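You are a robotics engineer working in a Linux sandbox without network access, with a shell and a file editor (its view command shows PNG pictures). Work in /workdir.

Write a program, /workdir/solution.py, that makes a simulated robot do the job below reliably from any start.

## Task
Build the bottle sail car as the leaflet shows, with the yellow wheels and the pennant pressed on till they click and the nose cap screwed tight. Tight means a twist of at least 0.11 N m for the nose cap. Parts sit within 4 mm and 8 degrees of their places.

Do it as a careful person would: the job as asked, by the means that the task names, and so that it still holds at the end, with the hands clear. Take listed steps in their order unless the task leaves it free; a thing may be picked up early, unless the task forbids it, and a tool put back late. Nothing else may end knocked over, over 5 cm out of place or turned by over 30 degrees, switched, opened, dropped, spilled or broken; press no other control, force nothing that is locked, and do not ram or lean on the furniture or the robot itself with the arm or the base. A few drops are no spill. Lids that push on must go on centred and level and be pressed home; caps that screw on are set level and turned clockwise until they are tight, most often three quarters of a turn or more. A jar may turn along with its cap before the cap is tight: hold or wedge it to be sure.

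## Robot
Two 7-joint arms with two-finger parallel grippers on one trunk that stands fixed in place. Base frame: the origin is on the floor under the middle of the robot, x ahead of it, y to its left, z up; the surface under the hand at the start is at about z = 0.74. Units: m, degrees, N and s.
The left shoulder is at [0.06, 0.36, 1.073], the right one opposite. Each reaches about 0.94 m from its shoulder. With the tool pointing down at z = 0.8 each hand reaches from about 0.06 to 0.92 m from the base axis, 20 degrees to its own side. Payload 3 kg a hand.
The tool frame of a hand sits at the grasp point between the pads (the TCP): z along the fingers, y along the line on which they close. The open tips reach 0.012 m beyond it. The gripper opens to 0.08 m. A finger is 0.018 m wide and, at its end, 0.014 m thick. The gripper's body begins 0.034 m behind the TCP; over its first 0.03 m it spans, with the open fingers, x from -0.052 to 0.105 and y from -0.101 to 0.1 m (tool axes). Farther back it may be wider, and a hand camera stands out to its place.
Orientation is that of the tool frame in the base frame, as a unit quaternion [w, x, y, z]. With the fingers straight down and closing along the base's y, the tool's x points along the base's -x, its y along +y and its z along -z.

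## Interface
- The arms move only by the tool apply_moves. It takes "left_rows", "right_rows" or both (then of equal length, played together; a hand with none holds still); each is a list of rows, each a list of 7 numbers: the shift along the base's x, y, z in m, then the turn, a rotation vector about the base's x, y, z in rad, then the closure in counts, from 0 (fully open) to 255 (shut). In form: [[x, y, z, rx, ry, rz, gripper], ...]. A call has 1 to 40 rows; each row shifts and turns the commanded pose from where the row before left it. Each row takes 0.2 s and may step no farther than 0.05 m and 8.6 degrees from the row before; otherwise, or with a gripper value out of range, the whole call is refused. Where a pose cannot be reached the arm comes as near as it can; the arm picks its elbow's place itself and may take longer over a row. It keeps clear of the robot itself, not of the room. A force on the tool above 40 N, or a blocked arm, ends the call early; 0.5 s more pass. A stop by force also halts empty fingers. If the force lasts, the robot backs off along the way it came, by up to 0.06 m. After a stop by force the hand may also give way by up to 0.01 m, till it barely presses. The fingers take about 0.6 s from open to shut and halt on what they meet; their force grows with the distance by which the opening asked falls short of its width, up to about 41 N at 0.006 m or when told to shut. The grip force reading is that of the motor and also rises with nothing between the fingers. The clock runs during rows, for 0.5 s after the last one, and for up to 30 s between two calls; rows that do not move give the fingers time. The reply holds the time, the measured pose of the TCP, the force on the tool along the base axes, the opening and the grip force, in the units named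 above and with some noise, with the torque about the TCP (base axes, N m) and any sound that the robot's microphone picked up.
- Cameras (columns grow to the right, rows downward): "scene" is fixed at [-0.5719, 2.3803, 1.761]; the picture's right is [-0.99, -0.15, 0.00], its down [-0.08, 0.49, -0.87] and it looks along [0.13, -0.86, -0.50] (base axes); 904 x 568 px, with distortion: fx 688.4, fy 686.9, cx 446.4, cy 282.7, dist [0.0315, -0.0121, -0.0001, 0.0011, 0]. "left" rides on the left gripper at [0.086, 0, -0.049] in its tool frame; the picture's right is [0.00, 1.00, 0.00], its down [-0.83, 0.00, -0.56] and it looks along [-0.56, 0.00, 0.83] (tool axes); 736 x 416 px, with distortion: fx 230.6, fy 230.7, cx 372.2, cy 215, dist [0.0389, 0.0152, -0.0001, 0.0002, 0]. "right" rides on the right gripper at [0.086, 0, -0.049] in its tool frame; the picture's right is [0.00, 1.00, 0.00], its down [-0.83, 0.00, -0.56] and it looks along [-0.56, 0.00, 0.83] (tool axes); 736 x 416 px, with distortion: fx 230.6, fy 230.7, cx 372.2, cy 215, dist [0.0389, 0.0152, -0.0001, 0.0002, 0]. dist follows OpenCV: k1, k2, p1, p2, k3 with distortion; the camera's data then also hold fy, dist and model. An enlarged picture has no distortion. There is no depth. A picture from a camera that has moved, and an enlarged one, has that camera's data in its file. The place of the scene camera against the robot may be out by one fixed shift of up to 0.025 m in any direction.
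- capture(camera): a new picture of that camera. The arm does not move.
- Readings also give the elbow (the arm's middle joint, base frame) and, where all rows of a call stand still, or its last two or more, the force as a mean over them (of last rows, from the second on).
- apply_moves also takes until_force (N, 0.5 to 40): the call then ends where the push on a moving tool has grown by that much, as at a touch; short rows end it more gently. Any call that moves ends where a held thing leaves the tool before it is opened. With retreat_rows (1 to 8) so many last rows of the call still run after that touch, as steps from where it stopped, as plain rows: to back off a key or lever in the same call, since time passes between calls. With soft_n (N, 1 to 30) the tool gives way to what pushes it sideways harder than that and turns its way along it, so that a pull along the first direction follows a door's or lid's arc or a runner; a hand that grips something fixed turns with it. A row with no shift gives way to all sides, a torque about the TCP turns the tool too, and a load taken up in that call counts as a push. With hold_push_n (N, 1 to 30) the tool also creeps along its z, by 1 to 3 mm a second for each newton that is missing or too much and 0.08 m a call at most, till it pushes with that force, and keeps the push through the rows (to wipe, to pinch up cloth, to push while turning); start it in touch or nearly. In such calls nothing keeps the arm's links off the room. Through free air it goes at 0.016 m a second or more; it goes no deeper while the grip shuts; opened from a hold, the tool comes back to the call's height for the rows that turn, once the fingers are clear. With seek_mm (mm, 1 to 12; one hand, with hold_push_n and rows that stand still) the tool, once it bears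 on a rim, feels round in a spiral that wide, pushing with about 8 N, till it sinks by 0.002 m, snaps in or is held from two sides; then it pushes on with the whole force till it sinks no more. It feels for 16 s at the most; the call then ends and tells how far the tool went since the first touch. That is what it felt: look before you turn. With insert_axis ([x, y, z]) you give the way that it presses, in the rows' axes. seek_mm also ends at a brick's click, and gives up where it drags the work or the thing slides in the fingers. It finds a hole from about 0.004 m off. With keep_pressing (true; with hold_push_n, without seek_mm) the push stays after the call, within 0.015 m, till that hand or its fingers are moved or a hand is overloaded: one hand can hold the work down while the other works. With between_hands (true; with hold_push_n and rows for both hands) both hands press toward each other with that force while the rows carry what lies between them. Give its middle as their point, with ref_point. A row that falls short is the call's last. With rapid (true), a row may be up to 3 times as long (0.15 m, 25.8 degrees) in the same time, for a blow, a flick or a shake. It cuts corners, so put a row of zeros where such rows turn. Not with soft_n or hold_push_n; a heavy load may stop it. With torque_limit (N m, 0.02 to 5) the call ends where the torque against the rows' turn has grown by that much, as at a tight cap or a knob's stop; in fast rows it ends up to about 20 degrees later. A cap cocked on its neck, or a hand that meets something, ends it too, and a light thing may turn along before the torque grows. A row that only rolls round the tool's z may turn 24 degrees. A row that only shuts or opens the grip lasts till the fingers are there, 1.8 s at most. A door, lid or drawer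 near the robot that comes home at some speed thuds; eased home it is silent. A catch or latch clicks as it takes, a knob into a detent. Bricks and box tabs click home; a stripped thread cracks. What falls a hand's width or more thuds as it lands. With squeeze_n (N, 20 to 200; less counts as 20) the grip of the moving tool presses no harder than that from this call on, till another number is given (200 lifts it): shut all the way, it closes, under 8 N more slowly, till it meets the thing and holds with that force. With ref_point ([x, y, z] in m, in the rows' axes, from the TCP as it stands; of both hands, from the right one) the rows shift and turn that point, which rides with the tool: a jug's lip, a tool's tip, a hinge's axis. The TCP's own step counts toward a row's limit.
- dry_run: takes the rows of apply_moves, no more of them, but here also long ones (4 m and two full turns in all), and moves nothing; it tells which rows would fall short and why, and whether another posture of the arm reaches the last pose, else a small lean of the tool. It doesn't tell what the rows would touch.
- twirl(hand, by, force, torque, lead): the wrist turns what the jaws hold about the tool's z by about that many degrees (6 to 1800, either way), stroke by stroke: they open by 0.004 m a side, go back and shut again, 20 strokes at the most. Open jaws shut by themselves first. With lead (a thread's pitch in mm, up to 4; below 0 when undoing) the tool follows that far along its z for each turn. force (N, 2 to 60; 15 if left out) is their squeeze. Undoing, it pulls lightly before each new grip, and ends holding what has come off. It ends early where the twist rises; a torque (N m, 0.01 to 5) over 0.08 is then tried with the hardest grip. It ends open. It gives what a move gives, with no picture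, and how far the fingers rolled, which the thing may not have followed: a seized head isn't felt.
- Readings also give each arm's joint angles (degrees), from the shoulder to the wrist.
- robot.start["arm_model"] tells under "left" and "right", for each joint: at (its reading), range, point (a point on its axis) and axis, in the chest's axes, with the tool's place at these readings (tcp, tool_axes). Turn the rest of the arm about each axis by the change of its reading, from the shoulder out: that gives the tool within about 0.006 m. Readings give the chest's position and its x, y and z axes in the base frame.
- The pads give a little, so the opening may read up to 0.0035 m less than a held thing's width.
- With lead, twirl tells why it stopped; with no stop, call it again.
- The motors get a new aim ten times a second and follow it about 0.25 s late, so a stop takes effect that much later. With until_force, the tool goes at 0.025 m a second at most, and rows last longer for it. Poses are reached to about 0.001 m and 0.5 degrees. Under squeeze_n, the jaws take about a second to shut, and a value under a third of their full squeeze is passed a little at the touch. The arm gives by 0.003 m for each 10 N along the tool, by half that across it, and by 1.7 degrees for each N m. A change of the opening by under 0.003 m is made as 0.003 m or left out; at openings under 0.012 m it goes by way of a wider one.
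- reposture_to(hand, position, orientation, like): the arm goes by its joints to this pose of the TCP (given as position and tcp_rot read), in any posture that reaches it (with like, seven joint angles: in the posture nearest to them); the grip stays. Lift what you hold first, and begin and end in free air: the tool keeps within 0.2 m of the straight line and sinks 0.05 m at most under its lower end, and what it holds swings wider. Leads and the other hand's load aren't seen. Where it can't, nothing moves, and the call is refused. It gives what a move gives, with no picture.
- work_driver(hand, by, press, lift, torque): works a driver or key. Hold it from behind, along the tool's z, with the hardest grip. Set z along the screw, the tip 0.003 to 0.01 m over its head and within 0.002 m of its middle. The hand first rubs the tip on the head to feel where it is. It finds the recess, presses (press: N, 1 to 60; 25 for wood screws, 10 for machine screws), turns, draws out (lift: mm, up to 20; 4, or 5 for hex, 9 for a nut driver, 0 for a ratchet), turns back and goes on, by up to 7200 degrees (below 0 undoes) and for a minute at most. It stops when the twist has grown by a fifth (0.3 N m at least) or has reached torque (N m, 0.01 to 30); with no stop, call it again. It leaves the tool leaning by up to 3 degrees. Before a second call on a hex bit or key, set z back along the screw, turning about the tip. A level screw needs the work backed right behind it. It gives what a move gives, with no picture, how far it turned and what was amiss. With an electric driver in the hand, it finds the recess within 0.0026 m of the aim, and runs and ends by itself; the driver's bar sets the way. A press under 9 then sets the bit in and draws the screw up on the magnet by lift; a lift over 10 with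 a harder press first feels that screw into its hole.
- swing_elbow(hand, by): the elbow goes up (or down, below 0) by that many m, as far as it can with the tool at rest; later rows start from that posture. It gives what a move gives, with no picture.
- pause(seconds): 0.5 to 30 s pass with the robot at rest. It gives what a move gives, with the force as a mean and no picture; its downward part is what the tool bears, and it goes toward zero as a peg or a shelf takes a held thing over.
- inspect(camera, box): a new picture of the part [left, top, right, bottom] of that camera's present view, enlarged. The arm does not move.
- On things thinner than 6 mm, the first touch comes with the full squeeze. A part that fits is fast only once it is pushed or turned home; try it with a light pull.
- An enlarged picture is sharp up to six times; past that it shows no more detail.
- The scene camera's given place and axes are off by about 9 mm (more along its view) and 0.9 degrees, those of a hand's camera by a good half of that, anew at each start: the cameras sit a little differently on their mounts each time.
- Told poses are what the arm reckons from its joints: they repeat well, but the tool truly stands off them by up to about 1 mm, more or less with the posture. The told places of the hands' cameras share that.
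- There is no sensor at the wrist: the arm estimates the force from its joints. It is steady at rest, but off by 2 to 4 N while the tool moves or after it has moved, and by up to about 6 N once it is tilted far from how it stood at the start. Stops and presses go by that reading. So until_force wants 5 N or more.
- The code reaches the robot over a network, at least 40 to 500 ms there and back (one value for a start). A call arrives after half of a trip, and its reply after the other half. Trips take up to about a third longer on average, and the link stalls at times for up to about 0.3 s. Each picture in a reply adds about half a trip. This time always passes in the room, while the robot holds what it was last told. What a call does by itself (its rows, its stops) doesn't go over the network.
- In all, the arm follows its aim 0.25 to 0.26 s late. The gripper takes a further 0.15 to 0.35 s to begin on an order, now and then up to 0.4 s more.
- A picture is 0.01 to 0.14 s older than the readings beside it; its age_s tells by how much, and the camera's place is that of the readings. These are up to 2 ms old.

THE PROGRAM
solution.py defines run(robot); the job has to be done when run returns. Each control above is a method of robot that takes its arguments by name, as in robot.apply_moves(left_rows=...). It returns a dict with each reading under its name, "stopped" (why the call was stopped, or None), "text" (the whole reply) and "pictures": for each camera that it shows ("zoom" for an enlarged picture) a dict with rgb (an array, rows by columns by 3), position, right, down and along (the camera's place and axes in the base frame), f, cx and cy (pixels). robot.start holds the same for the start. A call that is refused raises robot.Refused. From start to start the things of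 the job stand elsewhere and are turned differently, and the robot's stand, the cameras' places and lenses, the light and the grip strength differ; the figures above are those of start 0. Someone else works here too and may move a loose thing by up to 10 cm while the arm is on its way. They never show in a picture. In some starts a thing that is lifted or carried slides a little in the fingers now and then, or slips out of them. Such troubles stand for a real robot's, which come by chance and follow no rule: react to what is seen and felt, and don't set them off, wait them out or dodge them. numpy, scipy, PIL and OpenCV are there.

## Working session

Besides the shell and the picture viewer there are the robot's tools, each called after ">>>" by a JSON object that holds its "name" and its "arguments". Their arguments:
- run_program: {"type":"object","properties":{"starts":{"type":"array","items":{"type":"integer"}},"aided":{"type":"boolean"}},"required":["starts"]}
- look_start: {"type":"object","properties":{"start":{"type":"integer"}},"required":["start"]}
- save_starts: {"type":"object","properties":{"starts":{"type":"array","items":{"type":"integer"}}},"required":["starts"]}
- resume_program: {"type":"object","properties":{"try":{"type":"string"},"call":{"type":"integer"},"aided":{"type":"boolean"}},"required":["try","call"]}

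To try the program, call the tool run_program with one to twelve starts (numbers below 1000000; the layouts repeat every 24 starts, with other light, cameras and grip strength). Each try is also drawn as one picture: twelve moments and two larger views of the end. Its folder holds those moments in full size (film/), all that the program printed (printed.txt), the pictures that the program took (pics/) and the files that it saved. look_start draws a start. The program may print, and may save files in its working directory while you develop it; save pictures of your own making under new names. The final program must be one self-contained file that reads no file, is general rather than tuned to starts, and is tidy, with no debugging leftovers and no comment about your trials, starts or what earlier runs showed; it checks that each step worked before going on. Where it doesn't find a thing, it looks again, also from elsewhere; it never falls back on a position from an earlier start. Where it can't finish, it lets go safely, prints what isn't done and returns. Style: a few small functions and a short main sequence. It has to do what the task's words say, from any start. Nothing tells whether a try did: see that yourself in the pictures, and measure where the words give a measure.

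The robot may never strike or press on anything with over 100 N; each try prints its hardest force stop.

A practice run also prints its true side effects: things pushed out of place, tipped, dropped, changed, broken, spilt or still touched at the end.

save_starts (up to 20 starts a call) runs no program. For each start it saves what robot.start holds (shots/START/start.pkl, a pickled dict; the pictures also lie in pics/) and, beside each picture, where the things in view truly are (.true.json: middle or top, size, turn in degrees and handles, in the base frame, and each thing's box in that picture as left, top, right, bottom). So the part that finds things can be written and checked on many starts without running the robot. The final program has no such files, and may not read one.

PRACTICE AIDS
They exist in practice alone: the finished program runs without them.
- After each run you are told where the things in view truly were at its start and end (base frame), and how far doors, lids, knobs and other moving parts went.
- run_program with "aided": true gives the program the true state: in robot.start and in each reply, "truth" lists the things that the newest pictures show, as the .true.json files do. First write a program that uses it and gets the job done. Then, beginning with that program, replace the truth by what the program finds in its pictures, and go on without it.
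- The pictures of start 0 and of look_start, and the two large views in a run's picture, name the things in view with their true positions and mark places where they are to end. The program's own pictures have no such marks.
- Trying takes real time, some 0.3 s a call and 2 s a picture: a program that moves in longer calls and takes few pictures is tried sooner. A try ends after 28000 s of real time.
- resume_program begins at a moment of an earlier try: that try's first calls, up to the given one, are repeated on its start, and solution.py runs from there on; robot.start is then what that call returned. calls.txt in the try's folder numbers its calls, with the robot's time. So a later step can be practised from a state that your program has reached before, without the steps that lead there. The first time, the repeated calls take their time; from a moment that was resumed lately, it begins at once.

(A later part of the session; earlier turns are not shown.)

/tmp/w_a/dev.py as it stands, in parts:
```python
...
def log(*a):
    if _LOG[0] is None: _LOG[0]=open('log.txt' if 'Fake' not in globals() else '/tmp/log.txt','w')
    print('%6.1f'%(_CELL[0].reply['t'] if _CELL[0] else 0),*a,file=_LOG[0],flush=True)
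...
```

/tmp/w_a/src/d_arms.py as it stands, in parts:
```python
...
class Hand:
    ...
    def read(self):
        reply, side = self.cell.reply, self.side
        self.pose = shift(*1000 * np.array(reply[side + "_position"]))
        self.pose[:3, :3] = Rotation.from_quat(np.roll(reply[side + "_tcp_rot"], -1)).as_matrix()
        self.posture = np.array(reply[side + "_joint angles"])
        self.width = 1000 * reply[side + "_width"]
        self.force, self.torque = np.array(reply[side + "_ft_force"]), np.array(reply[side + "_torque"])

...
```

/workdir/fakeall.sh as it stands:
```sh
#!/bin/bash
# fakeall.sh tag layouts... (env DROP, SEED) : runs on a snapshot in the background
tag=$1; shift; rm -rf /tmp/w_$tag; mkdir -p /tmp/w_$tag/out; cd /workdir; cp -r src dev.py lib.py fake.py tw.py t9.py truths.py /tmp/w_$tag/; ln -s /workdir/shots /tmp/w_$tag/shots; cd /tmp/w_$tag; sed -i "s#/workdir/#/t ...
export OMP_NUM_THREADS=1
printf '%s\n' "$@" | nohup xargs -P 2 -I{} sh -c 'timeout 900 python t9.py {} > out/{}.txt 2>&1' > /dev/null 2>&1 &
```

>>> {"name": "run_program", "arguments": {"starts": [125,126,128]}}

```text
start 125: the program ran to its end; ended at 1271 s after 757 calls; force stops 0; side effects: none; picture: runs/026_start125/film.png
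truly, at the start (base frame, m): car chassis middle [0.724, 0.041, 0.762], turned -76.0 degrees; wheel axle middle [0.706, 0.389, 0.77], turned -91.0 degrees; wheel axle middle [0.705, 0.314, 0.77], turned -91.0 degrees; body bottle middle [0.593, 0.221, 0.802], turned -72.0 degrees; sail mast middle [0.81, -0.3, 0.837], turned -92.0 degrees; striped sail middle [0.8, -0.182, 0.794], turned -92.0 degrees; tail fin middle [0.682, -0.276, 0.774], turned -92.0 degrees; cap wheel middle [0.829, 0.389, 0.77], turned -91.0 degrees; cap wheel middle [0.828, 0.314, 0.77], turned -91.0 degrees; nose cap middle [0.901, 0.514, 0.746], turned -29.0 degrees; mast pennant middle [0.637, -0.123, 0.754], turned -23.0 degrees; sail car first parts board middle [0.758, 0.313, 0.756], turned -91.0 degrees; sail car second parts board middle [0.739, -0.219, 0.757], turned -92.0 degrees
truly, at the end (base frame, m): car chassis middle [0.619, 0.044, 0.776], turned -90.0 degrees; wheel axle middle [0.618, -0.022, 0.761], turned -90.0 degrees; wheel axle middle [0.618, 0.11, 0.761], turned -90.0 degrees; body bottle middle [0.65, 0.585, 0.802], turned -107.0 degrees; sail mast middle [0.621, -0.006, 0.859], turned -73.0 degrees; striped sail middle [0.621, -0.036, 0.885], turned -91.0 degrees; tail fin middle [0.619, -0.048, 0.796], turned -90.0 degrees; cap wheel middle [0.656, 0.11, 0.761], turned -90.0 degrees; cap wheel middle [0.656, -0.022, 0.761], turned -90.0 degrees; nose cap middle [0.901, 0.514, 0.746], turned -29.0 degrees; mast pennant middle [0.623, -0.02, 0.954], turned -90.0 degrees
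truly, parts that move: pink kit box right side turns from 90 (shut) to 0 (open) degrees: 0 at the start, 0 to 0 on the way, 0 at the end
the bottle is not where it was; backing off
the bottle is not where it was
the bottle is not where it was; backing off
the bottle is not where it was
the bottle is not where it was; backing off
the bottle is not where it was
Not done: ['bottle', 'cap']

start 126: the program ran to its end; ended at 1171 s after 720 calls; force stops 0; side effects: none; picture: runs/026_start126/film.png
truly, at the start (base frame, m): car chassis middle [0.662, 0.045, 0.762], turned -94.0 degrees; wheel axle middle [0.612, 0.388, 0.77], turned -87.0 degrees; wheel axle middle [0.616, 0.314, 0.77], turned -87.0 degrees; body bottle middle [0.824, 0.066, 0.802], turned -118.0 degrees; sail mast middle [0.792, -0.349, 0.836], turned -91.0 degrees; striped sail middle [0.778, -0.23, 0.794], turned -91.0 degrees; tail fin middle [0.662, -0.326, 0.774], turned -91.0 degrees; cap wheel middle [0.735, 0.396, 0.77], turned -87.0 degrees; cap wheel middle [0.738, 0.322, 0.77], turned -87.0 degrees; nose cap middle [0.68, 0.519, 0.746], turned -85.0 degrees; mast pennant middle [0.719, -0.209, 0.754], turned -122.0 degrees; sail car first parts board middle [0.669, 0.316, 0.756], turned -87.0 degrees; sail car second parts board middle [0.718, -0.269, 0.757], turned -91.0 degrees
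truly, at the end (base frame, m): car chassis middle [0.683, 0.027, 0.776], turned -92.0 degrees; wheel axle middle [0.68, -0.039, 0.761], turned -92.0 degrees; wheel axle middle [0.683, 0.093, 0.761], turned -91.0 degrees; body bottle middle [0.683, 0.052, 0.793], turned -2.0 degrees; sail mast middle [0.684, -0.024, 0.859], turned -56.0 degrees; striped sail middle [0.693, -0.053, 0.884], turned -73.0 degrees; tail fin middle [0.681, -0.064, 0.796], turned -91.0 degrees; cap wheel middle [0.721, 0.092, 0.761], turned -91.0 degrees; cap wheel middle [0.718, -0.04, 0.761], turned -92.0 degrees; nose cap middle [0.684, 0.115, 0.792], turned -2.0 degrees; mast pennant middle [0.687, -0.039, 0.954], turned -88.0 degrees; sail car first parts board middle [0.669, 0.317, 0.756], turned -87.0 degrees; sail car second parts board middle [0.718, -0.269, 0.757], turned -91.0 degrees
Not done: []

start 128: the program ran to its end; ended at 1521 s after 828 calls; force stops 0; side effects: none; picture: runs/026_start128/film.png
truly, at the start (base frame, m): car chassis middle [0.719, 0.123, 0.762], turned -82.0 degrees; wheel axle middle [0.643, 0.497, 0.77], turned -99.0 degrees; wheel axle middle [0.631, 0.423, 0.77], turned -99.0 degrees; body bottle middle [0.613, 0.206, 0.802], turned -69.0 degrees; sail mast middle [0.745, -0.26, 0.836], turned -80.0 degrees; striped sail middle [0.711, -0.145, 0.794], turned -80.0 degrees; tail fin middle [0.614, -0.26, 0.774], turned -80.0 degrees; cap wheel middle [0.765, 0.48, 0.77], turned -99.0 degrees; cap wheel middle [0.753, 0.406, 0.77], turned -99.0 degrees; nose cap middle [0.615, 0.0, 0.746], turned 6.0 degrees; mast pennant middle [0.554, -0.151, 0.754], turned 175.0 degrees; sail car second parts board middle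 [0.658, -0.194, 0.757], turned -80.0 degrees; sail car first parts board middle [0.684, 0.415, 0.756], turned -99.0 degrees
truly, at the end (base frame, m): car chassis middle [0.662, 0.118, 0.776], turned -102.0 degrees; wheel axle middle [0.647, 0.054, 0.761], turned -102.0 degrees; wheel axle middle [0.676, 0.183, 0.761], turned -102.0 degrees; body bottle middle [0.667, 0.143, 0.792], turned 168.0 degrees; sail mast middle [0.654, 0.069, 0.859], turned -68.0 degrees; striped sail middle [0.648, 0.039, 0.885], turned -102.0 degrees; tail fin middle [0.644, 0.029, 0.796], turned -102.0 degrees; cap wheel middle [0.713, 0.175, 0.761], turned -102.0 degrees; cap wheel middle [0.684, 0.046, 0.761], turned -102.0 degrees; nose cap middle [0.679, 0.204, 0.792], turned 168.0 degrees; mast pennant middle [0.569, 0.058, 0.745], turned 175.0 degrees; sail car second parts board middle [0.659, -0.192, 0.757], turned -80.0 degrees; leaflet middle [0.981, 0.115, 0.873], turned -98.0 degrees
the right hand did not arrive: stopped in row 24 (right hand): the arm was blocked (forearm on something outside); the commanded pose is now the measured one; backing off
the bottle is not where it was; backing off
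the bottle is not where it was
the left hand did not arrive: there is no clear way; backing off
the left hand did not arrive: there is no clear way; backing off
the left hand did not arrive: there is no clear way; backing off
the left hand did not arrive: there is no clear way; backing off
the left hand did not arrive: there is no clear way; backing off
the left hand did not arrive: there is no clear way; backing off
the left hand did not arrive: there is no clear way; backing off
the left hand did not arrive: there is no clear way; backing off
the left hand did not arrive: there is no clear way; backing off
Not done: ['pennant']
```

```bash
cd /workdir
grep -h "SAVED" runs/026_start126/log.txt | awk '{printf "%s %s; ",$1,$3}'; echo; grep -h -E "screw|cap stands|TEXT" runs/026_start126/log.txt | sed -E 's/([0-9]\.[0-9]{2})[0-9]+/\1/g; s/ +/ /g' | cut -c1-130 | awk 'NR<16 || NR%4==0 || NR>75' | head -70; grep FINAL runs/026_start12[568]/log.txt | cut -c10-
```

```text
246.2 front_axle; 410.1 rear_wheel; 527.8 front_wheel; 647.5 bottle; 733.5 cap; 869.5 fin; 919.2 mast; 972.0 sail; 1034.6 pennant; 
 809.5 cap stands (np.float64(5.98), np.float64(0.22))
 812.6 screw 0 4.0 twist 0.04 own 0.20 F 5.98 -2.28 [ 1.1 2.1 24.7] 
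 813.8 screw 0 8.0 twist 0.06 own 0.08 F 5.07 -2.58 [ 1.3 1.9 24.7] 
 814.9 screw 0 12.0 twist 0.07 own 0.02 F 3.97 -2.48 [ 2.1 2. 24.6] 
 816.1 screw 0 16.0 twist 0.04 own 0.13 F 3.46 -2.28 [ 1.8 1.6 24.8] 
 817.3 screw 0 20.0 twist 0.00 own 0.09 F 4.06 -2.28 [ 1.7 1.4 24.7] 
 818.4 screw 0 24.0 twist 0.12 own 0.10 F 4.37 -2.89 [ 2.1 1.3 24.4] 
 819.6 screw 0 28.0 twist 0.08 own 0.19 F 3.37 -2.39 [ 1.8 1.1 24.7] 
 820.8 screw 0 32.0 twist 0.11 own 0.12 F 2.07 -2.39 [ 1.9 0.7 24.9] 
 821.9 screw 0 36.0 twist 0.08 own 0.19 F 4.07 -3.28 [ 2.3 0.7 24.4] 
 823.1 screw 0 40.0 twist 0.17 own 0.21 F 2.47 -2.78 [ 2.2 0.6 24.7] 
 829.8 screw 1 4.0 twist -0.02 own 0.21 F 1.68 -0.69 [ 1.8 2.4 24.4] 
 831.0 screw 1 8.0 twist 0.03 own 0.18 F 2.07 -0.68 [ 1.7 2.5 24.1] 
 832.1 screw 1 12.0 twist 0.03 own -0.01 F 0.66 -0.09 [ 2. 1.9 24. ] 
 833.3 screw 1 16.0 twist 0.06 own 0.10 F 0.07 0.61 [ 1.9 2. 24. ] 
 834.5 screw 1 20.0 twist 0.04 own 0.13 F 1.06 0.52 [ 2. 2. 23.8] 
 839.1 screw 1 36.0 twist 0.08 own 0.13 F 1.15 -0.07 [ 2.2 0.8 24.1] 
 849.4 screw 2 12.0 twist 0.02 own 0.15 F 1.69 -0.19 [ 1.2 1.5 24.2] 
 854.0 screw 2 28.0 twist 0.10 own 0.20 F 2.37 -0.28 [ 1.3 1.4 23.6] 
 864.0 screw 3 4.0 twist 0.18 own 0.23 F 1.28 1.09 [ 1. 2. 24.1] 
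start125/log.txt:1258.9 FINAL front axle [0.5 0.2]
start125/log.txt:1258.9 FINAL rear axle [0.4 0.1]
start125/log.txt:1258.9 FINAL rear wheel [0.1 0.3]
start125/log.txt:1258.9 FINAL front wheel [0.3 0.3]
start125/log.txt:1258.9 FINAL fin [0.3 0.4]
start125/log.txt:1258.9 FINAL mast [1.  1.2]
start125/log.txt:1258.9 FINAL sail [0.5 0.7]
start125/log.txt:1258.9 FINAL pennant [0.6 0.7]
start126/log.txt:1157.2 FINAL front axle [1.  0.1]
start126/log.txt:1157.2 FINAL rear axle [1.1 0.3]
start126/log.txt:1157.2 FINAL rear wheel [0.2 0.5]
start126/log.txt:1157.2 FINAL front wheel [0.3 0.1]
start126/log.txt:1157.2 FINAL bottle [0.4 0.7]
start126/log.txt:1157.2 FINAL cap [5.3 0.2]
start126/log.txt:1157.2 FINAL fin [0.7 0.7]
start126/log.txt:1157.2 FINAL mast [0.8 1.6]
start126/log.txt:1157.2 FINAL sail [ 1.  18.7]
start126/log.txt:1157.2 FINAL pennant [0.7 2.6]
start128/log.txt:1505.6 FINAL front axle [1.2 0.5]
start128/log.txt:1505.6 FINAL rear axle [1.2 0.3]
start128/log.txt:1505.6 FINAL rear wheel [0.4 0.8]
start128/log.txt:1505.6 FINAL front wheel [0.7 0.5]
start128/log.txt:1505.6 FINAL bottle [0.8 0.6]
start128/log.txt:1505.6 FINAL cap [4.6 0.6]
start128/log.txt:1505.6 FINAL fin [0.5 0.3]
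start128/log.txt:1505.6 FINAL mast [1.2 1.7]
start128/log.txt:1505.6 FINAL sail [0.4 0.6]
```

```bash
cd /tmp/w_a/out; for i in $(seq 0 23); do grep -v "is built" $i.txt | uniq | cut -c1-140 | head -12; done | awk '/== layout/{printf "\n%s",$3; next} {gsub(/  +/," "); printf " |%s",$0}' | cut -c1-520
```

```text
0 | fake: near limit right [ 5.5 54.9 37.9 102.5 14.8 2.5 112.6] t 48 | fake: near limit right [ 0.5 52.5 40.7 107. 6.9 2.3 118.9] t 117 | CLASH left hand -3.5 t=388 in ['take', 'take', 'grasp', 'grasp'] | CLASH left cap floor -4.0 t=391 in ['fetch_for', 'fetch', 'take', 'take'] |the left hand did not arrive: there is no clear way; backing off | - plan_rest cap |the left hand did not arrive: there is no clear way; backing off | built 10 sim 792 s, calls 334, cpu 139 s
1 | CLASH left hand -7.1 t=279 in ['fit_wheel'] | CLASH left hand -9.1 t=301 in ['fit_wheel'] | CLASH left hand -9.1 t=302 in ['fit_wheel', 'let_go', 'set_jaws'] | CLASH left hand -4.6 t=304 in ['fit_wheel', 'let_go'] | built 10 sim 800 s, calls 329, cpu 106 s
2 | fake: near limit left [ 7.7 26.3 -14.6 140.7 6.9 -10. -206.8] t 164 | built 10 sim 780 s, calls 320, cpu 107 s
3 |the right hand did not arrive: there is no clear way; backing off | - plan_rest yellow wheel |the right hand did not arrive: there is no clear way; backing off | - plan_rest yellow wheel |the right hand did not arrive: there is no clear way; backing off | - plan_rest yellow wheel |the right hand did not arrive: there is no clear way; backing off | - plan_rest yellow wheel |the right hand did not arrive: there is no clear way; backing off | - plan_rest yellow wheel |the right hand did not arrive: there is no clea
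4 | CLASH left hand -7.1 t=203 in ['fit_wheel'] | CLASH left hand -9.1 t=226 in ['fit_wheel'] | CLASH left hand -9.1 t=227 in ['fit_wheel', 'let_go', 'set_jaws'] | CLASH left hand -4.6 t=229 in ['fit_wheel', 'let_go'] | fake: near limit right [ 6.4 67.2 15.5 30. 24.6 116.9 -125.2] t 681 | built 10 sim 721 s, calls 297, cpu 81 s
5 | CLASH left hand -34.8 t=4 in ['survey', 'park', 'travel'] |the left hand did not arrive: there is no clear way; backing off | - plan_rest cap | CLASH left hand -1.9 t=530 in ['fit_cap', 'screw_tight'] | CLASH left hand -1.9 t=531 in ['fit_cap', 'screw_tight', 'set_jaws'] | CLASH left hand -1.4 t=532 in ['fit_cap', 'screw_tight'] | CLASH left hand -1.9 t=549 in ['fit_cap', 'screw_tight'] | CLASH left hand -1.9 t=550 in ['fit_cap', 'screw_tight', 'set_jaws'] | CLASH left hand -1.4 t=552 in ['fit_cap', 'screw_tigh
6 | built 10 sim 744 s, calls 308, cpu 115 s
7 | - nudge cap | - nudge TROUBLE the cap can't be reached |the cap can't be reached; backing off | built 10 sim 820 s, calls 337, cpu 195 s
8 | fake: near limit left [ 3.5 26. -14.4 141.3 7.1 -10.3 -207.2] t 125 | built 10 sim 759 s, calls 309, cpu 152 s
9 | fake: near limit left [ 11.5 26. -15. 141.4 6.9 -10.3 -206.4] t 122 | built 10 sim 742 s, calls 307, cpu 104 s
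10 | CLASH left cap floor -4.0 t=440 in ['fetch', 'prepare', 'take', 'take'] | built 10 sim 769 s, calls 319, cpu 132 s
11 | fake: near limit right [ 1.8 14.5 -2. 139.7 -117.4 77. -202.5] t 394 | built 10 sim 749 s, calls 307, cpu 95 s
12 | built 10 sim 743 s, calls 308, cpu 90 s
13 | fake: near limit left [ 9.3 15.5 -9.3 148.1 19.1 -16.3 -210.3] t 120 | built 10 sim 751 s, calls 308, cpu 68 s
14 | - nudge pennant | built 10 sim 771 s, calls 315, cpu 63 s
15 | built 10 sim 785 s, calls 319, cpu 78 s
16 | fake: near limit left [ -62.6 6.8 53.5 155.7 17.9 1.1 -215.1] t 98 | CLASH left hand -3.6 t=118 in ['fit_axles', 'slide_in'] | CLASH left hand -3.6 t=119 in ['fit_axles', 'leave', 'let_go', 'set_jaws'] |the right hand did not arrive: there is no clear way; backing off | built 10 sim 802 s, calls 328, cpu 83 s
17 | built 10 sim 749 s, calls 307, cpu 64 s
18 | CLASH left hand -7.1 t=241 in ['fit_wheel'] | CLASH left hand -9.1 t=263 in ['fit_wheel'] | CLASH left hand -9.1 t=264 in ['fit_wheel', 'let_go', 'set_jaws'] | CLASH left hand -4.6 t=266 in ['fit_wheel', 'let_go'] | built 10 sim 809 s, calls 331, cpu 86 s
19 |the left hand did not arrive: there is no clear way; backing off | - plan_rest cap |the left hand did not arrive: there is no clear way; backing off | - plan_rest cap |the left hand did not arrive: there is no clear way; backing off | - plan_rest cap |the left hand did not arrive: there is no clear way; backing off | - plan_rest cap | - nudge pennant | built 10 sim 883 s, calls 364, cpu 84 s
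20 | built 10 sim 742 s, calls 308, cpu 79 s
21 | built 10 sim 805 s, calls 319, cpu 99 s
22 |the right hand did not arrive: there is no clear way; backing off | fake: near limit right [ 3.1 10. 1. 146.2 -110.1 70.7 -202.7] t 421 | built 10 sim 796 s, calls 328, cpu 121 s
23 | built 10 sim 780 s, calls 320, cpu 87 s
```

```bash
cd /workdir && grep -h -E "screw|cap stands|TEXT|peek" runs/026_start128/log.txt | sed -E 's/([0-9]\.[0-9]{2})[0-9]+/\1/g; s/ +/ /g' | cut -c1-130 | awk 'NR<3 || NR%3==0 || /peek/' | head -40; awk '$1>795 && $1<811' runs/026_start126/log.txt | grep push | cut -c1-120; grep peek runs/026_start126/log.txt | tr '\n' ' '; python - <<'E'
import re,cv2,numpy as np
n=[int(m) for m in re.findall(r'peek#(\d+)',open('runs/026_start126/log.txt').read())]
cv2.imwrite('/tmp/m.png',cv2.resize(np.vstack([cv2.imread(f'runs/026_start126/fit{i:03d}.jpg') for i in (n[0],n[-1])]),None,fx=.8,fy=.8,interpolation=cv2.INTER_AREA))
E
```

```text
1085.5 cap stands (np.float64(5.09), np.float64(1.17))
1089.3 screw 0 4.0 twist 0.00 own -0.40 F 2.42 -5.69 [ 2.9 1.7 25.1] 
1090.7 screw 0 8.0 twist -0.03 own -0.36 F 2.19 -5.73 [ 2.9 1.6 25.4] 
1094.8 screw 0 20.0 twist 0.00 own -0.37 F 3.56 -5.86 [ 3.1 1. 24.9] 
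1098.8 screw 0 32.0 twist -0.04 own -0.32 F 3.27 -5.48 [ 3.1 0.2 25. ] 
1101.5 peek#106
1112.7 screw 1 12.0 twist -0.13 own -0.43 F -1.37 -0.36 [ 2.5 0.9 24.5] 
1116.8 screw 1 24.0 twist -0.10 own -0.34 F -1.07 -0.44 [ 2.8 0.5 24.3] 
1120.8 screw 1 36.0 twist -0.09 own -0.21 F 0.20 -0.08 [ 2.6 -0.3 24. ] 
1122.2 peek#107
1130.6 screw 2 4.0 twist -0.08 own -0.48 F -1.74 -0.28 [ 3.4 2.2 25.6] 
1134.7 screw 2 16.0 twist -0.03 own -0.47 F -1.58 -0.50 [ 3.3 1.2 25.2] 
1138.8 screw 2 28.0 twist -0.04 own -0.36 F -2.35 -1.09 [ 3.3 0.1 25.3] 
1143.0 screw 2 40.0 twist 0.02 own -0.33 F -2.58 0.92 [ 3.1 -0.6 25.1] 
1143.0 peek#108
1152.2 screw 3 8.0 twist 0.03 own -0.39 F -0.14 -0.86 [ 3. 1.9 24.7] 
1156.3 screw 3 20.0 twist -0.04 own -0.30 F 0.88 -1.50 [ 3.6 1.3 24.3] 
1160.4 screw 3 32.0 twist 0.07 own -0.42 F -0.79 0.49 [ 3.6 -0.1 24.6] 
1163.1 peek#109
1173.7 screw 4 12.0 twist 0.08 own -0.39 F -1.98 -0.75 [ 3.4 1.6 24.5] 
1177.8 screw 4 24.0 twist 0.03 own -0.36 F -2.14 -0.47 [ 4.2 0.5 24.7] 
1181.8 screw 4 36.0 twist -0.05 own -0.32 F -3.54 -0.10 [ 3.5 -0.3 24.2] 
1183.1 peek#110
1191.4 screw 5 4.0 twist -0.04 own -0.42 F -0.95 -0.74 [ 3. 2.1 25. ] 
1195.5 screw 5 16.0 twist 0.01 own -0.41 F -0.83 -0.72 [ 3.2 1.3 25. ] 
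1199.6 screw 5 28.0 twist 0.18 own -0.41 F -1.64 -0.72 [ 3.2 0.6 24.7] 
1202.7 peek#111
 802.5 push 1.5 out 11.4 off 0.2 F 0.5 [-0.3  0.5  0.1] [0.2 1.3 0.5]
 803.6 push 3.0 out 9.4 off 0.3 F 0.6 [-0.2  0.6  0.1] [0.2 1.3 0.4]
 804.8 push 4.5 out 8.1 off 0.5 F 1.2 [-0.3  1.2 -0.8] [0.3 0.8 0.8]
 806.0 push 6.0 out 6.3 off 0.2 F 1.2 [-0.4  1.2 -1. ] [0.7 1.4 0.9]
 807.1 push 7.5 out 5.1 off 0.4 F 1.2 [-0.8  1.2 -0.5] [1.4 1.6 0.8]
 808.3 push 9.0 out 4.5 off 0.1 F 3.7 [-1.2  3.7 -1.8] [ 1.4 -0.7  1.3]
 809.5 push 10.5 out 3.4 off 0.3 F 5.4 [-1.7  5.4 -1.3] [ 1.9 -2.1  1. ]
 823.1   peek#94  840.3   peek#95  857.5   peek#96  866.7   peek#97 
```

View /tmp/m.png

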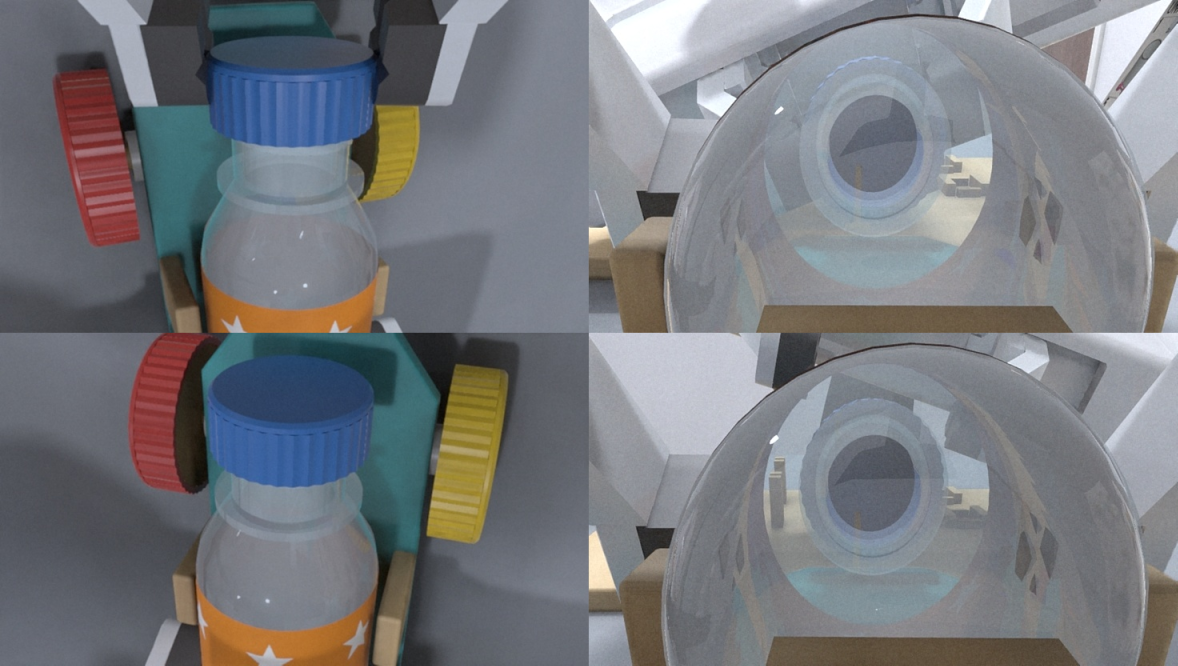

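```bash
cd /workdir; ls; wc -l src/*.py; ls runs 2>/dev/null | tail -5
```

```text
at.sh
dbg.py
dev.py
devlib.py
e10.py
e11.py
e12.py
e13.py
e14.py
e15.py
e16.py
e4.py
e5.py
e6.py
e7.py
e8.py
e9.py
ed.py
fake.py
fakeall.sh
lg.sh
lib.py
meas.py
mk.py
mke.sh
mont.py
old
pics
rec.py
replay.py
runs
shots
solution.py
src
start0
sv.py
t1.py
t2.py
t3.py
t4.py
t5.py
t6.py
t7.py
t8.py
t9.py
trec.py
truths.py
tw.py
  149 src/a_geometry.py
  163 src/b_parts.py
  229 src/c_vision.py
  223 src/d_arms.py
  447 src/e_planning.py
   70 src/f_measuring.py
  220 src/g_finding.py
  189 src/h_handling.py
  222 src/i_assembly.py
   75 src/j_main.py
 1987 total
025_start102
025_start104
026_start125
026_start126
026_start128
```

```bash
cd /workdir; cat src/a_geometry.py src/b_parts.py
```

```text
"""Builds the bottle sail car of the leaflet with two arms.

Lengths are in mm and angles in degrees; a pose is a 4 x 4 matrix. Every part has a
model made of convex solids. The models are fitted to the hand cameras' pictures to
find the parts, and they are what the arms keep clear of.
"""
import collections
import functools
import itertools

import cv2
import numpy as np
from scipy.spatial import ConvexHull, cKDTree
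from scipy.spatial.transform import Rotation


class Trouble(Exception):
    """A step did not go as planned."""


class NoRoom(Trouble):
    """A step can't be done with the car where it is."""


# ---------------------------------------------------------------- poses

def shift(x=0.0, y=0.0, z=0.0):
    pose = np.eye(4)
    pose[:3, 3] = x, y, z
    return pose


def screw(motion):
    """The pose made of a shift (first three numbers) and a rotation vector (last three)."""
    pose = shift(*motion[:3])
    pose[:3, :3] = cv2.Rodrigues(np.radians(np.array(motion[3:], float)))[0]
    return pose


def turn(x=0.0, y=0.0, z=0.0):
    return screw([0, 0, 0, x, y, z])


def inv(pose):
    return np.linalg.inv(pose)


def place_of(pose):
    return pose[..., :3, 3]


def moved(pose, points):
    return np.asarray(points, float) @ pose[:3, :3].T + pose[:3, 3]


def unit(vector):
    return np.asarray(vector, float) / np.linalg.norm(vector)


def step_between(start, end):
    """The shift and the rotation vector, in base axes, that lead from one pose to another."""
    rotation = Rotation.from_matrix(end[:3, :3] @ start[:3, :3].T).as_rotvec(degrees=True)
    return np.r_[place_of(end) - place_of(start), rotation]


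def gap_between(start, end):
    """How far apart two poses are: distance and angle."""
    return np.linalg.norm(step_between(start, end).reshape(2, 3), axis=1)


def stepped(pose, step):
    return shift(*place_of(pose)) @ screw(step) @ shift(*-place_of(pose)) @ pose


def line(start, end, length=45.0, angle=8.0):
    """Evenly spaced poses after start, up to end."""
    count = max(1, int(np.ceil(max(gap_between(start, end) / (length, angle)))))
    return [stepped(start, step_between(start, end) * (i + 1) / count) for i in range(count)]


def swung(pose, axis, direction, pivot=None):
    """The pose turned the shortest way, so that its own axis points along a direction."""
    rotation = Rotation.align_vectors([direction], [pose[:3, :3] @ axis])[0]
    about = shift(*(place_of(pose) if pivot is None else pivot))
    return about @ turn(*rotation.as_rotvec(degrees=True)) @ inv(about) @ pose


def heading(vector):
    return np.degrees(np.arctan2(vector[1], vector[0]))


def angle_between(a, b):
    return np.degrees(np.arccos(np.clip(unit(a) @ unit(b), -1, 1)))


X, Y, Z = np.eye(3)
DOWN = turn(y=180)


# ---------------------------------------------------------------- shapes

class Solid:
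    """A convex body of one colour."""

    def __init__(self, corners, colour=None, pose=np.eye(4)):
        self.corners, self.colour = moved(pose, corners), colour
        self.hull = ConvexHull(self.corners)
        self.planes = np.unique(self.hull.equations.round(5), axis=0)

    def skin(self, spacing):
        """Points spread over the surface."""
        points = []
        for a, b, c in self.corners[self.hull.simplices]:
            n = int(max(np.linalg.norm([b - a, c - a, c - b], axis=1)) / spacing) + 1
            i, j = np.triu_indices(n + 1)
            points.append(a + np.outer(i / n, b - a) + np.outer((j - i) / n, c - a))
        points = np.vstack(points)
        return points[np.unique((points / spacing).round(), axis=0, return_index=True)[1]]

    def distance(self, points):
        """How far the points lie outside (never more than they truly do)."""
        heights = self.planes[:, :3] @ np.reshape(points, (-1, 3)).T + self.planes[:, 3:]
        return heights.max(axis=0).reshape(np.shape(points)[:-1])

    def hides(self, eye, points):
        """Which of the points lie behind this solid, seen from the eye."""
        at_eye = self.planes[:, :3] @ eye + self.planes[:, 3] + 0.2
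        slope = (points - eye) @ self.planes[:, :3].T + 1e-9
        crossing = -at_eye / slope
        enters = np.where(slope < 0, crossing, 0).max(axis=1)
        return enters < np.where(slope > 0, crossing, 1).min(axis=1).clip(max=1)


def box(xs, ys, zs, colour=None, pose=np.eye(4)):
    return Solid(list(itertools.product(xs, ys, zs)), colour, pose)


def slab(outline, zs, colour=None, pose=np.eye(4)):
    return Solid([(x, y, z) for x, y in outline for z in zs], colour, pose)


def lathe(profile, colour=None, pose=np.eye(4), sides=32):
    """A body turned about z from a profile of (radius, z) pairs."""
    angles = np.linspace(0, 2 * np.pi, sides, endpoint=False)
    return Solid([(r * np.cos(a), r * np.sin(a), z) for r, z in profile for a in angles], colour, pose)


def rod(radius, z0, z1, colour=None, pose=np.eye(4), sides=32):
    return lathe([(radius, z0), (radius, z1)], colour, pose, sides)


# ---------------------------------------------------------------- parts

TABLE = 740.0
UPRIGHT = turn(x=90)


class Kind:
    """What is known of a part in advance, in its own frame.

    shape    its solids; colour is the one it is looked for by
    stops    the directions that may point up when it is set down
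    falls    those that may point up besides when it has fallen
    pinches  where it can be gripped: middle, direction of closing, width, cost
    stand    the direction that points up in its holder on a parts board
    holder   the solids of that holder
    spins    whether it is round about its z
    """

    def __init__(self, name, colour, shape, stops, falls=(), pinches=(), stand=None, holder=None, spins=False):
        self.name, self.colour, self.shape = name, colour, shape
        self.stops, self.falls = stops, list(falls)
        self.pinches, self.stand, self.spins = pinches, stand, spins
        self.holder = holder and Kind(name + " holder", None, holder, [])
        self.corners = np.vstack([solid.corners for solid in shape])
        self.spot = np.vstack([solid.corners for solid in shape if solid.colour == colour]).mean(axis=0)
        self.middle = (self.corners.min(axis=0) + self.corners.max(axis=0)) / 2
        self.radius = np.linalg.norm(self.corners - self.middle, axis=1).max()
        self.skin = np.vstack([solid.skin(max(2.5, self.radius / 22)) for solid in shape])

    def resting(self, up, yaw, place):
        """The pose in which it rests with its middle above a place."""
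        pose = turn(z=yaw) @ swung(np.eye(4), up, Z)
        return shift(*(place - np.r_[moved(pose, self.middle)[:2], moved(pose, self.corners)[:, 2].min()])) @ pose


def chassis_shape():
    deck = [(x, side * y) for x, y in ((-100, 15.8), (-84, 27.8), (99.8, 27.8)) for side in (-1, 1)]
    shape = [slab(deck, (5.2, 10), "teal"),
             box((38, 60), (-11, 11), (10, 36.1), "wood"), rod(4, 36.1, 36.2, "dark", shift(49)),
             box((68, 99), (-8, 8), (10, 22.1), "wood"), box((73.3, 93.7), (-2.2, 2.2), (22.1, 22.2), "dark")]
    for x, side in itertools.product((-34, 14), (-1, 1)):
        shape.append(box((x - 7.8, x + 7.8), (22.7 * side, 27.7 * side), (10, 35.8), "wood"))
    return shape + [rod(6.2, -30, 30, "bright", shift(x) @ UPRIGHT, 16) for x in (-66, 66)]


def sail_shape():
    stripes = [slab([(6.4, z), (69 - 0.72 * z, z), (55.3 - 0.72 * z, z + 19), (6.4, z + 19)], (-1, 1), colour, UPRIGHT)
               for z, colour in ((4, "pink"), (23, "white"), (42, "pink"), (61, "white"))]
    return stripes + [rod(6.6, 0, 92, "white"), rod(4.3, 92, 92.1, "dark")]


def lid(radius, height, colour, filling="wood", wall=1.5):
    """A bottle cap, with the edge of its top, and its underside."""
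    return [lathe([(radius, 0), (radius, height - 1), (radius - 1, height)], colour),
            rod(radius - 1, height, height + 0.1, "crease"), rod(radius - wall, -0.1, 0, filling)]


POCKET = [box((15, 21), (-19, 19), (-6, 18))]
CHASSIS = Kind("chassis", "teal", chassis_shape(), [Z], [Y, -Y, -Z],
               [((49, 0, 27), X, 22, 0), ((49, 0, 27), Y, 22, 0.1), ((-34, 0, 27), Y, 56, 0.2), ((14, 0, 27), Y, 56, 0.2),
                ((-10, 25, 28), X, 64, 0.4), ((-10, -25, 28), X, 64, 0.4), ((-10, 0, 7), Y, 56, 1)])
AXLE = Kind("axle", "red", lid(21, 12, "red") + [lathe([(3, 0), (3, -71), (1.8, -72)], "wood", sides=16)],
            [(-1, 0, 0.26), -Z], [], [((0, 0, 6), Y, 42, 0), ((0, 0, -25), Y, 6, 1), ((0, 0, -55), Y, 6, 1.5)],
            stand=-X, holder=POCKET + [box((-2, 21), (-13, 13), (-59, -51))], spins=True)
WHEEL = Kind("yellow wheel", "yellow", lid(21, 12, "yellow") + [rod(3.6, -0.2, 0, "dark")],
             [Z, -Z, -X], [], [((0, 0, 6), Y, 42, 0)], stand=-X, holder=POCKET, spins=True)
BOTTLE = Kind("bottle", "orange",
              [rod(21.6, 8, 87.5, "orange"), lathe([(18, 0), (21.3, 4), (21.7, 8)], "white"),
               lathe([(22, 87.5), (20.8, 93), (12.5, 106)], "white"),
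               rod(16.5, 106, 108, "bright"), rod(12.7, 108, 125, "bright")],
              [Z, -X], [], [((0, 0, 120), Y, 26, 0), ((0, 0, 47), Y, 44, 0.1), ((0, 0, 20), Y, 44, 1), ((0, 0, 75), Y, 44, 1)], spins=True)
CAP = Kind("cap", "blue", lid(16.2, 13, "blue", "dark", 3),
           [Z, -X], [-Z], [((0, 0, 7), Y, 32, 0), ((0, 0, 11), Y, 32, 0.1)], spins=True)
FIN = Kind("fin", "yellow",
           [slab([(-13.3, 0), (16, 0), (30.3, 38), (14.7, 38)], (-1.5, 1.5), "yellow", UPRIGHT),
            box((-9.8, 9.8), (-1.5, 1.5), (-12, 0), "yellow")],
           [Y, -Y], [], [((17, 0, 26), Y, 3, 0), ((0, 0, -11), X, 20, 0.5), ((11, 0, 19), (0.88, 0, -0.47), 25, 1)],
           stand=Z, holder=[box((-17.5, 17.5), (-9, 9), (-12, 0)), box((-126, -112), (-10, 6), (-12, -3))])
MAST = Kind("mast", "red", [rod(3.8, 0, 60, "wood", sides=16), rod(7.3, 59, 66.5, "red"),
                            lathe([(3.8, 65.5), (3.8, 174), (3, 175)], "wood", sides=16)],
            [(-1, 0, 0.03)], [(-1, 0, -0.06)],
            [((0, 0, 160), Y, 7.6, 0), ((0, 0, 90), Y, 7.6, 0.1), ((0, 0, 125), Y, 7.6, 0.3), ((0, 0, 35), Y, 7.6, 1)],
            stand=Z, holder=[rod(17, 0, 26, sides=8)], spins=True)
SAIL = Kind("sail", "pink", sail_shape(), [(-0.09, 1, 0), (-0.09, -1, 0)], [],
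            [((0, 0, 80), Y, 13, 0), ((0, 0, 90), X, 13, 0.1), ((0, 0, 45), Y, 13, 1)],
            stand=Z, holder=[rod(4, 0, 26, sides=8)])
PENNANT = Kind("pennant", "purple",
               [lathe([(8, 0), (8, 15), (5, 18)], "purple"), rod(2, 18, 40, "wood", sides=16),
                slab([(2.3, 23.2), (34, 31.3), (2.3, 39.2)], (-1, 1), "purple", UPRIGHT)],
               [(-0.2, 1, 0), (-0.2, -1, 0), Z], [X],
               [((0, 0, 8), turn(z=angle)[:3, 0], 16, 0) for angle in (-70, -40, -12, 12, 40, 70, 90)]
               + [((0, 0, 20), Z, 40, 2)])
BOARD = Kind("parts board", "wood", [box((-125, 125), (-120, 120), (0, 9), "wood")], [Z])
BOARD.skin = BOARD.skin[(np.abs(BOARD.skin[:, :2]) > (124, 119)).any(axis=1)]  # its top counts as floor
LEAFLET = Kind("leaflet", "paper",
               [slab([(-10, 0), (10, 0), (146, 272), (126, 272)], (-222, 222), "paper", UPRIGHT)], [Z])
KIT = [BOARD, BOARD, CHASSIS, BOTTLE, SAIL, AXLE, AXLE, MAST, FIN, WHEEL, WHEEL, CAP, PENNANT]


def pointing(place, towards, tilt, camera_over=True):
    """A tool pose that leans out of the vertical towards a heading."""
    return shift(*place) @ turn(z=towards) @ turn(y=-tilt) @ DOWN @ turn(z=180 * camera_over)


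# A seat is where a part belongs: its pose on a base part, and how far it slides to get there. The tool that
# brings it and the one that holds the base are given in the chassis' frame: x aft, y to the yellow side, z up.
Seat = collections.namedtuple("Seat", "kind base pose stroke side tool hold", defaults=(None, None, None))
BY_POSTS = pointing((-10, 30, 33), -90, 40)
SEATS = {
    **{f"{end} axle": Seat(AXLE, "chassis", shift(x, -30.5) @ turn(x=90), 72,
                           "left", pointing((x, -42, 5), 90, 35), BY_POSTS)
       for end, x in (("front", -66), ("rear", 66))},
    **{f"{end} wheel": Seat(WHEEL, f"{end} axle", shift(z=-62) @ turn(x=180), 10,
                            "right", pointing((x, 44, 4), -90, 55), pointing((x, -44, 4), 90, 55))
       for end, x in (("rear", 66), ("front", -66))},
    "bottle": Seat(BOTTLE, "chassis", shift(37, 0, 32) @ turn(y=-90), 26),
    "cap": Seat(CAP, "bottle", shift(z=114), 11,
                "left", pointing((-94, 0, 35), 0, 70), pointing((-9, 0, 35), 180, 25, False)),
    "fin": Seat(FIN, "chassis", shift(83.5, 0, 22), 12),
    "mast": Seat(MAST, "chassis", shift(49, 0, 10), 26),
    "sail": Seat(SAIL, "mast", shift(z=66.5), 108.5),
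    "pennant": Seat(PENNANT, "mast", shift(z=162), 13)}
AXLES, WHEELS = list(SEATS)[:2], list(SEATS)[2:4]


class Thing:
    """A part in the room. It may ride on a carrier: a hand or another part."""

    def __init__(self, kind, pose):
        self.kind, self.carrier, self.offset, self.vague = kind, None, pose, False

    @property
    def pose(self):
        return self.offset if self.carrier is None else self.carrier.pose @ self.offset

    @pose.setter
    def pose(self, pose):
        self.offset = pose if self.carrier is None else inv(self.carrier.pose) @ pose

    @property
    def middle(self):
        return moved(self.pose, self.kind.middle)

    @property
    def corners(self):
        return moved(self.pose, self.kind.corners)

    def ride(self, carrier):
        pose = self.pose
        self.carrier = carrier
        self.pose = pose

    def rides(self, carrier):
        return self.carrier is carrier or isinstance(self.carrier, Thing) and self.carrier.rides(carrier)

    @property
    def skin(self):
        return moved(self.pose, self.kind.skin)

    def bodies(self):
        return [(solid, self.pose) for solid in self.kind.shape]
```

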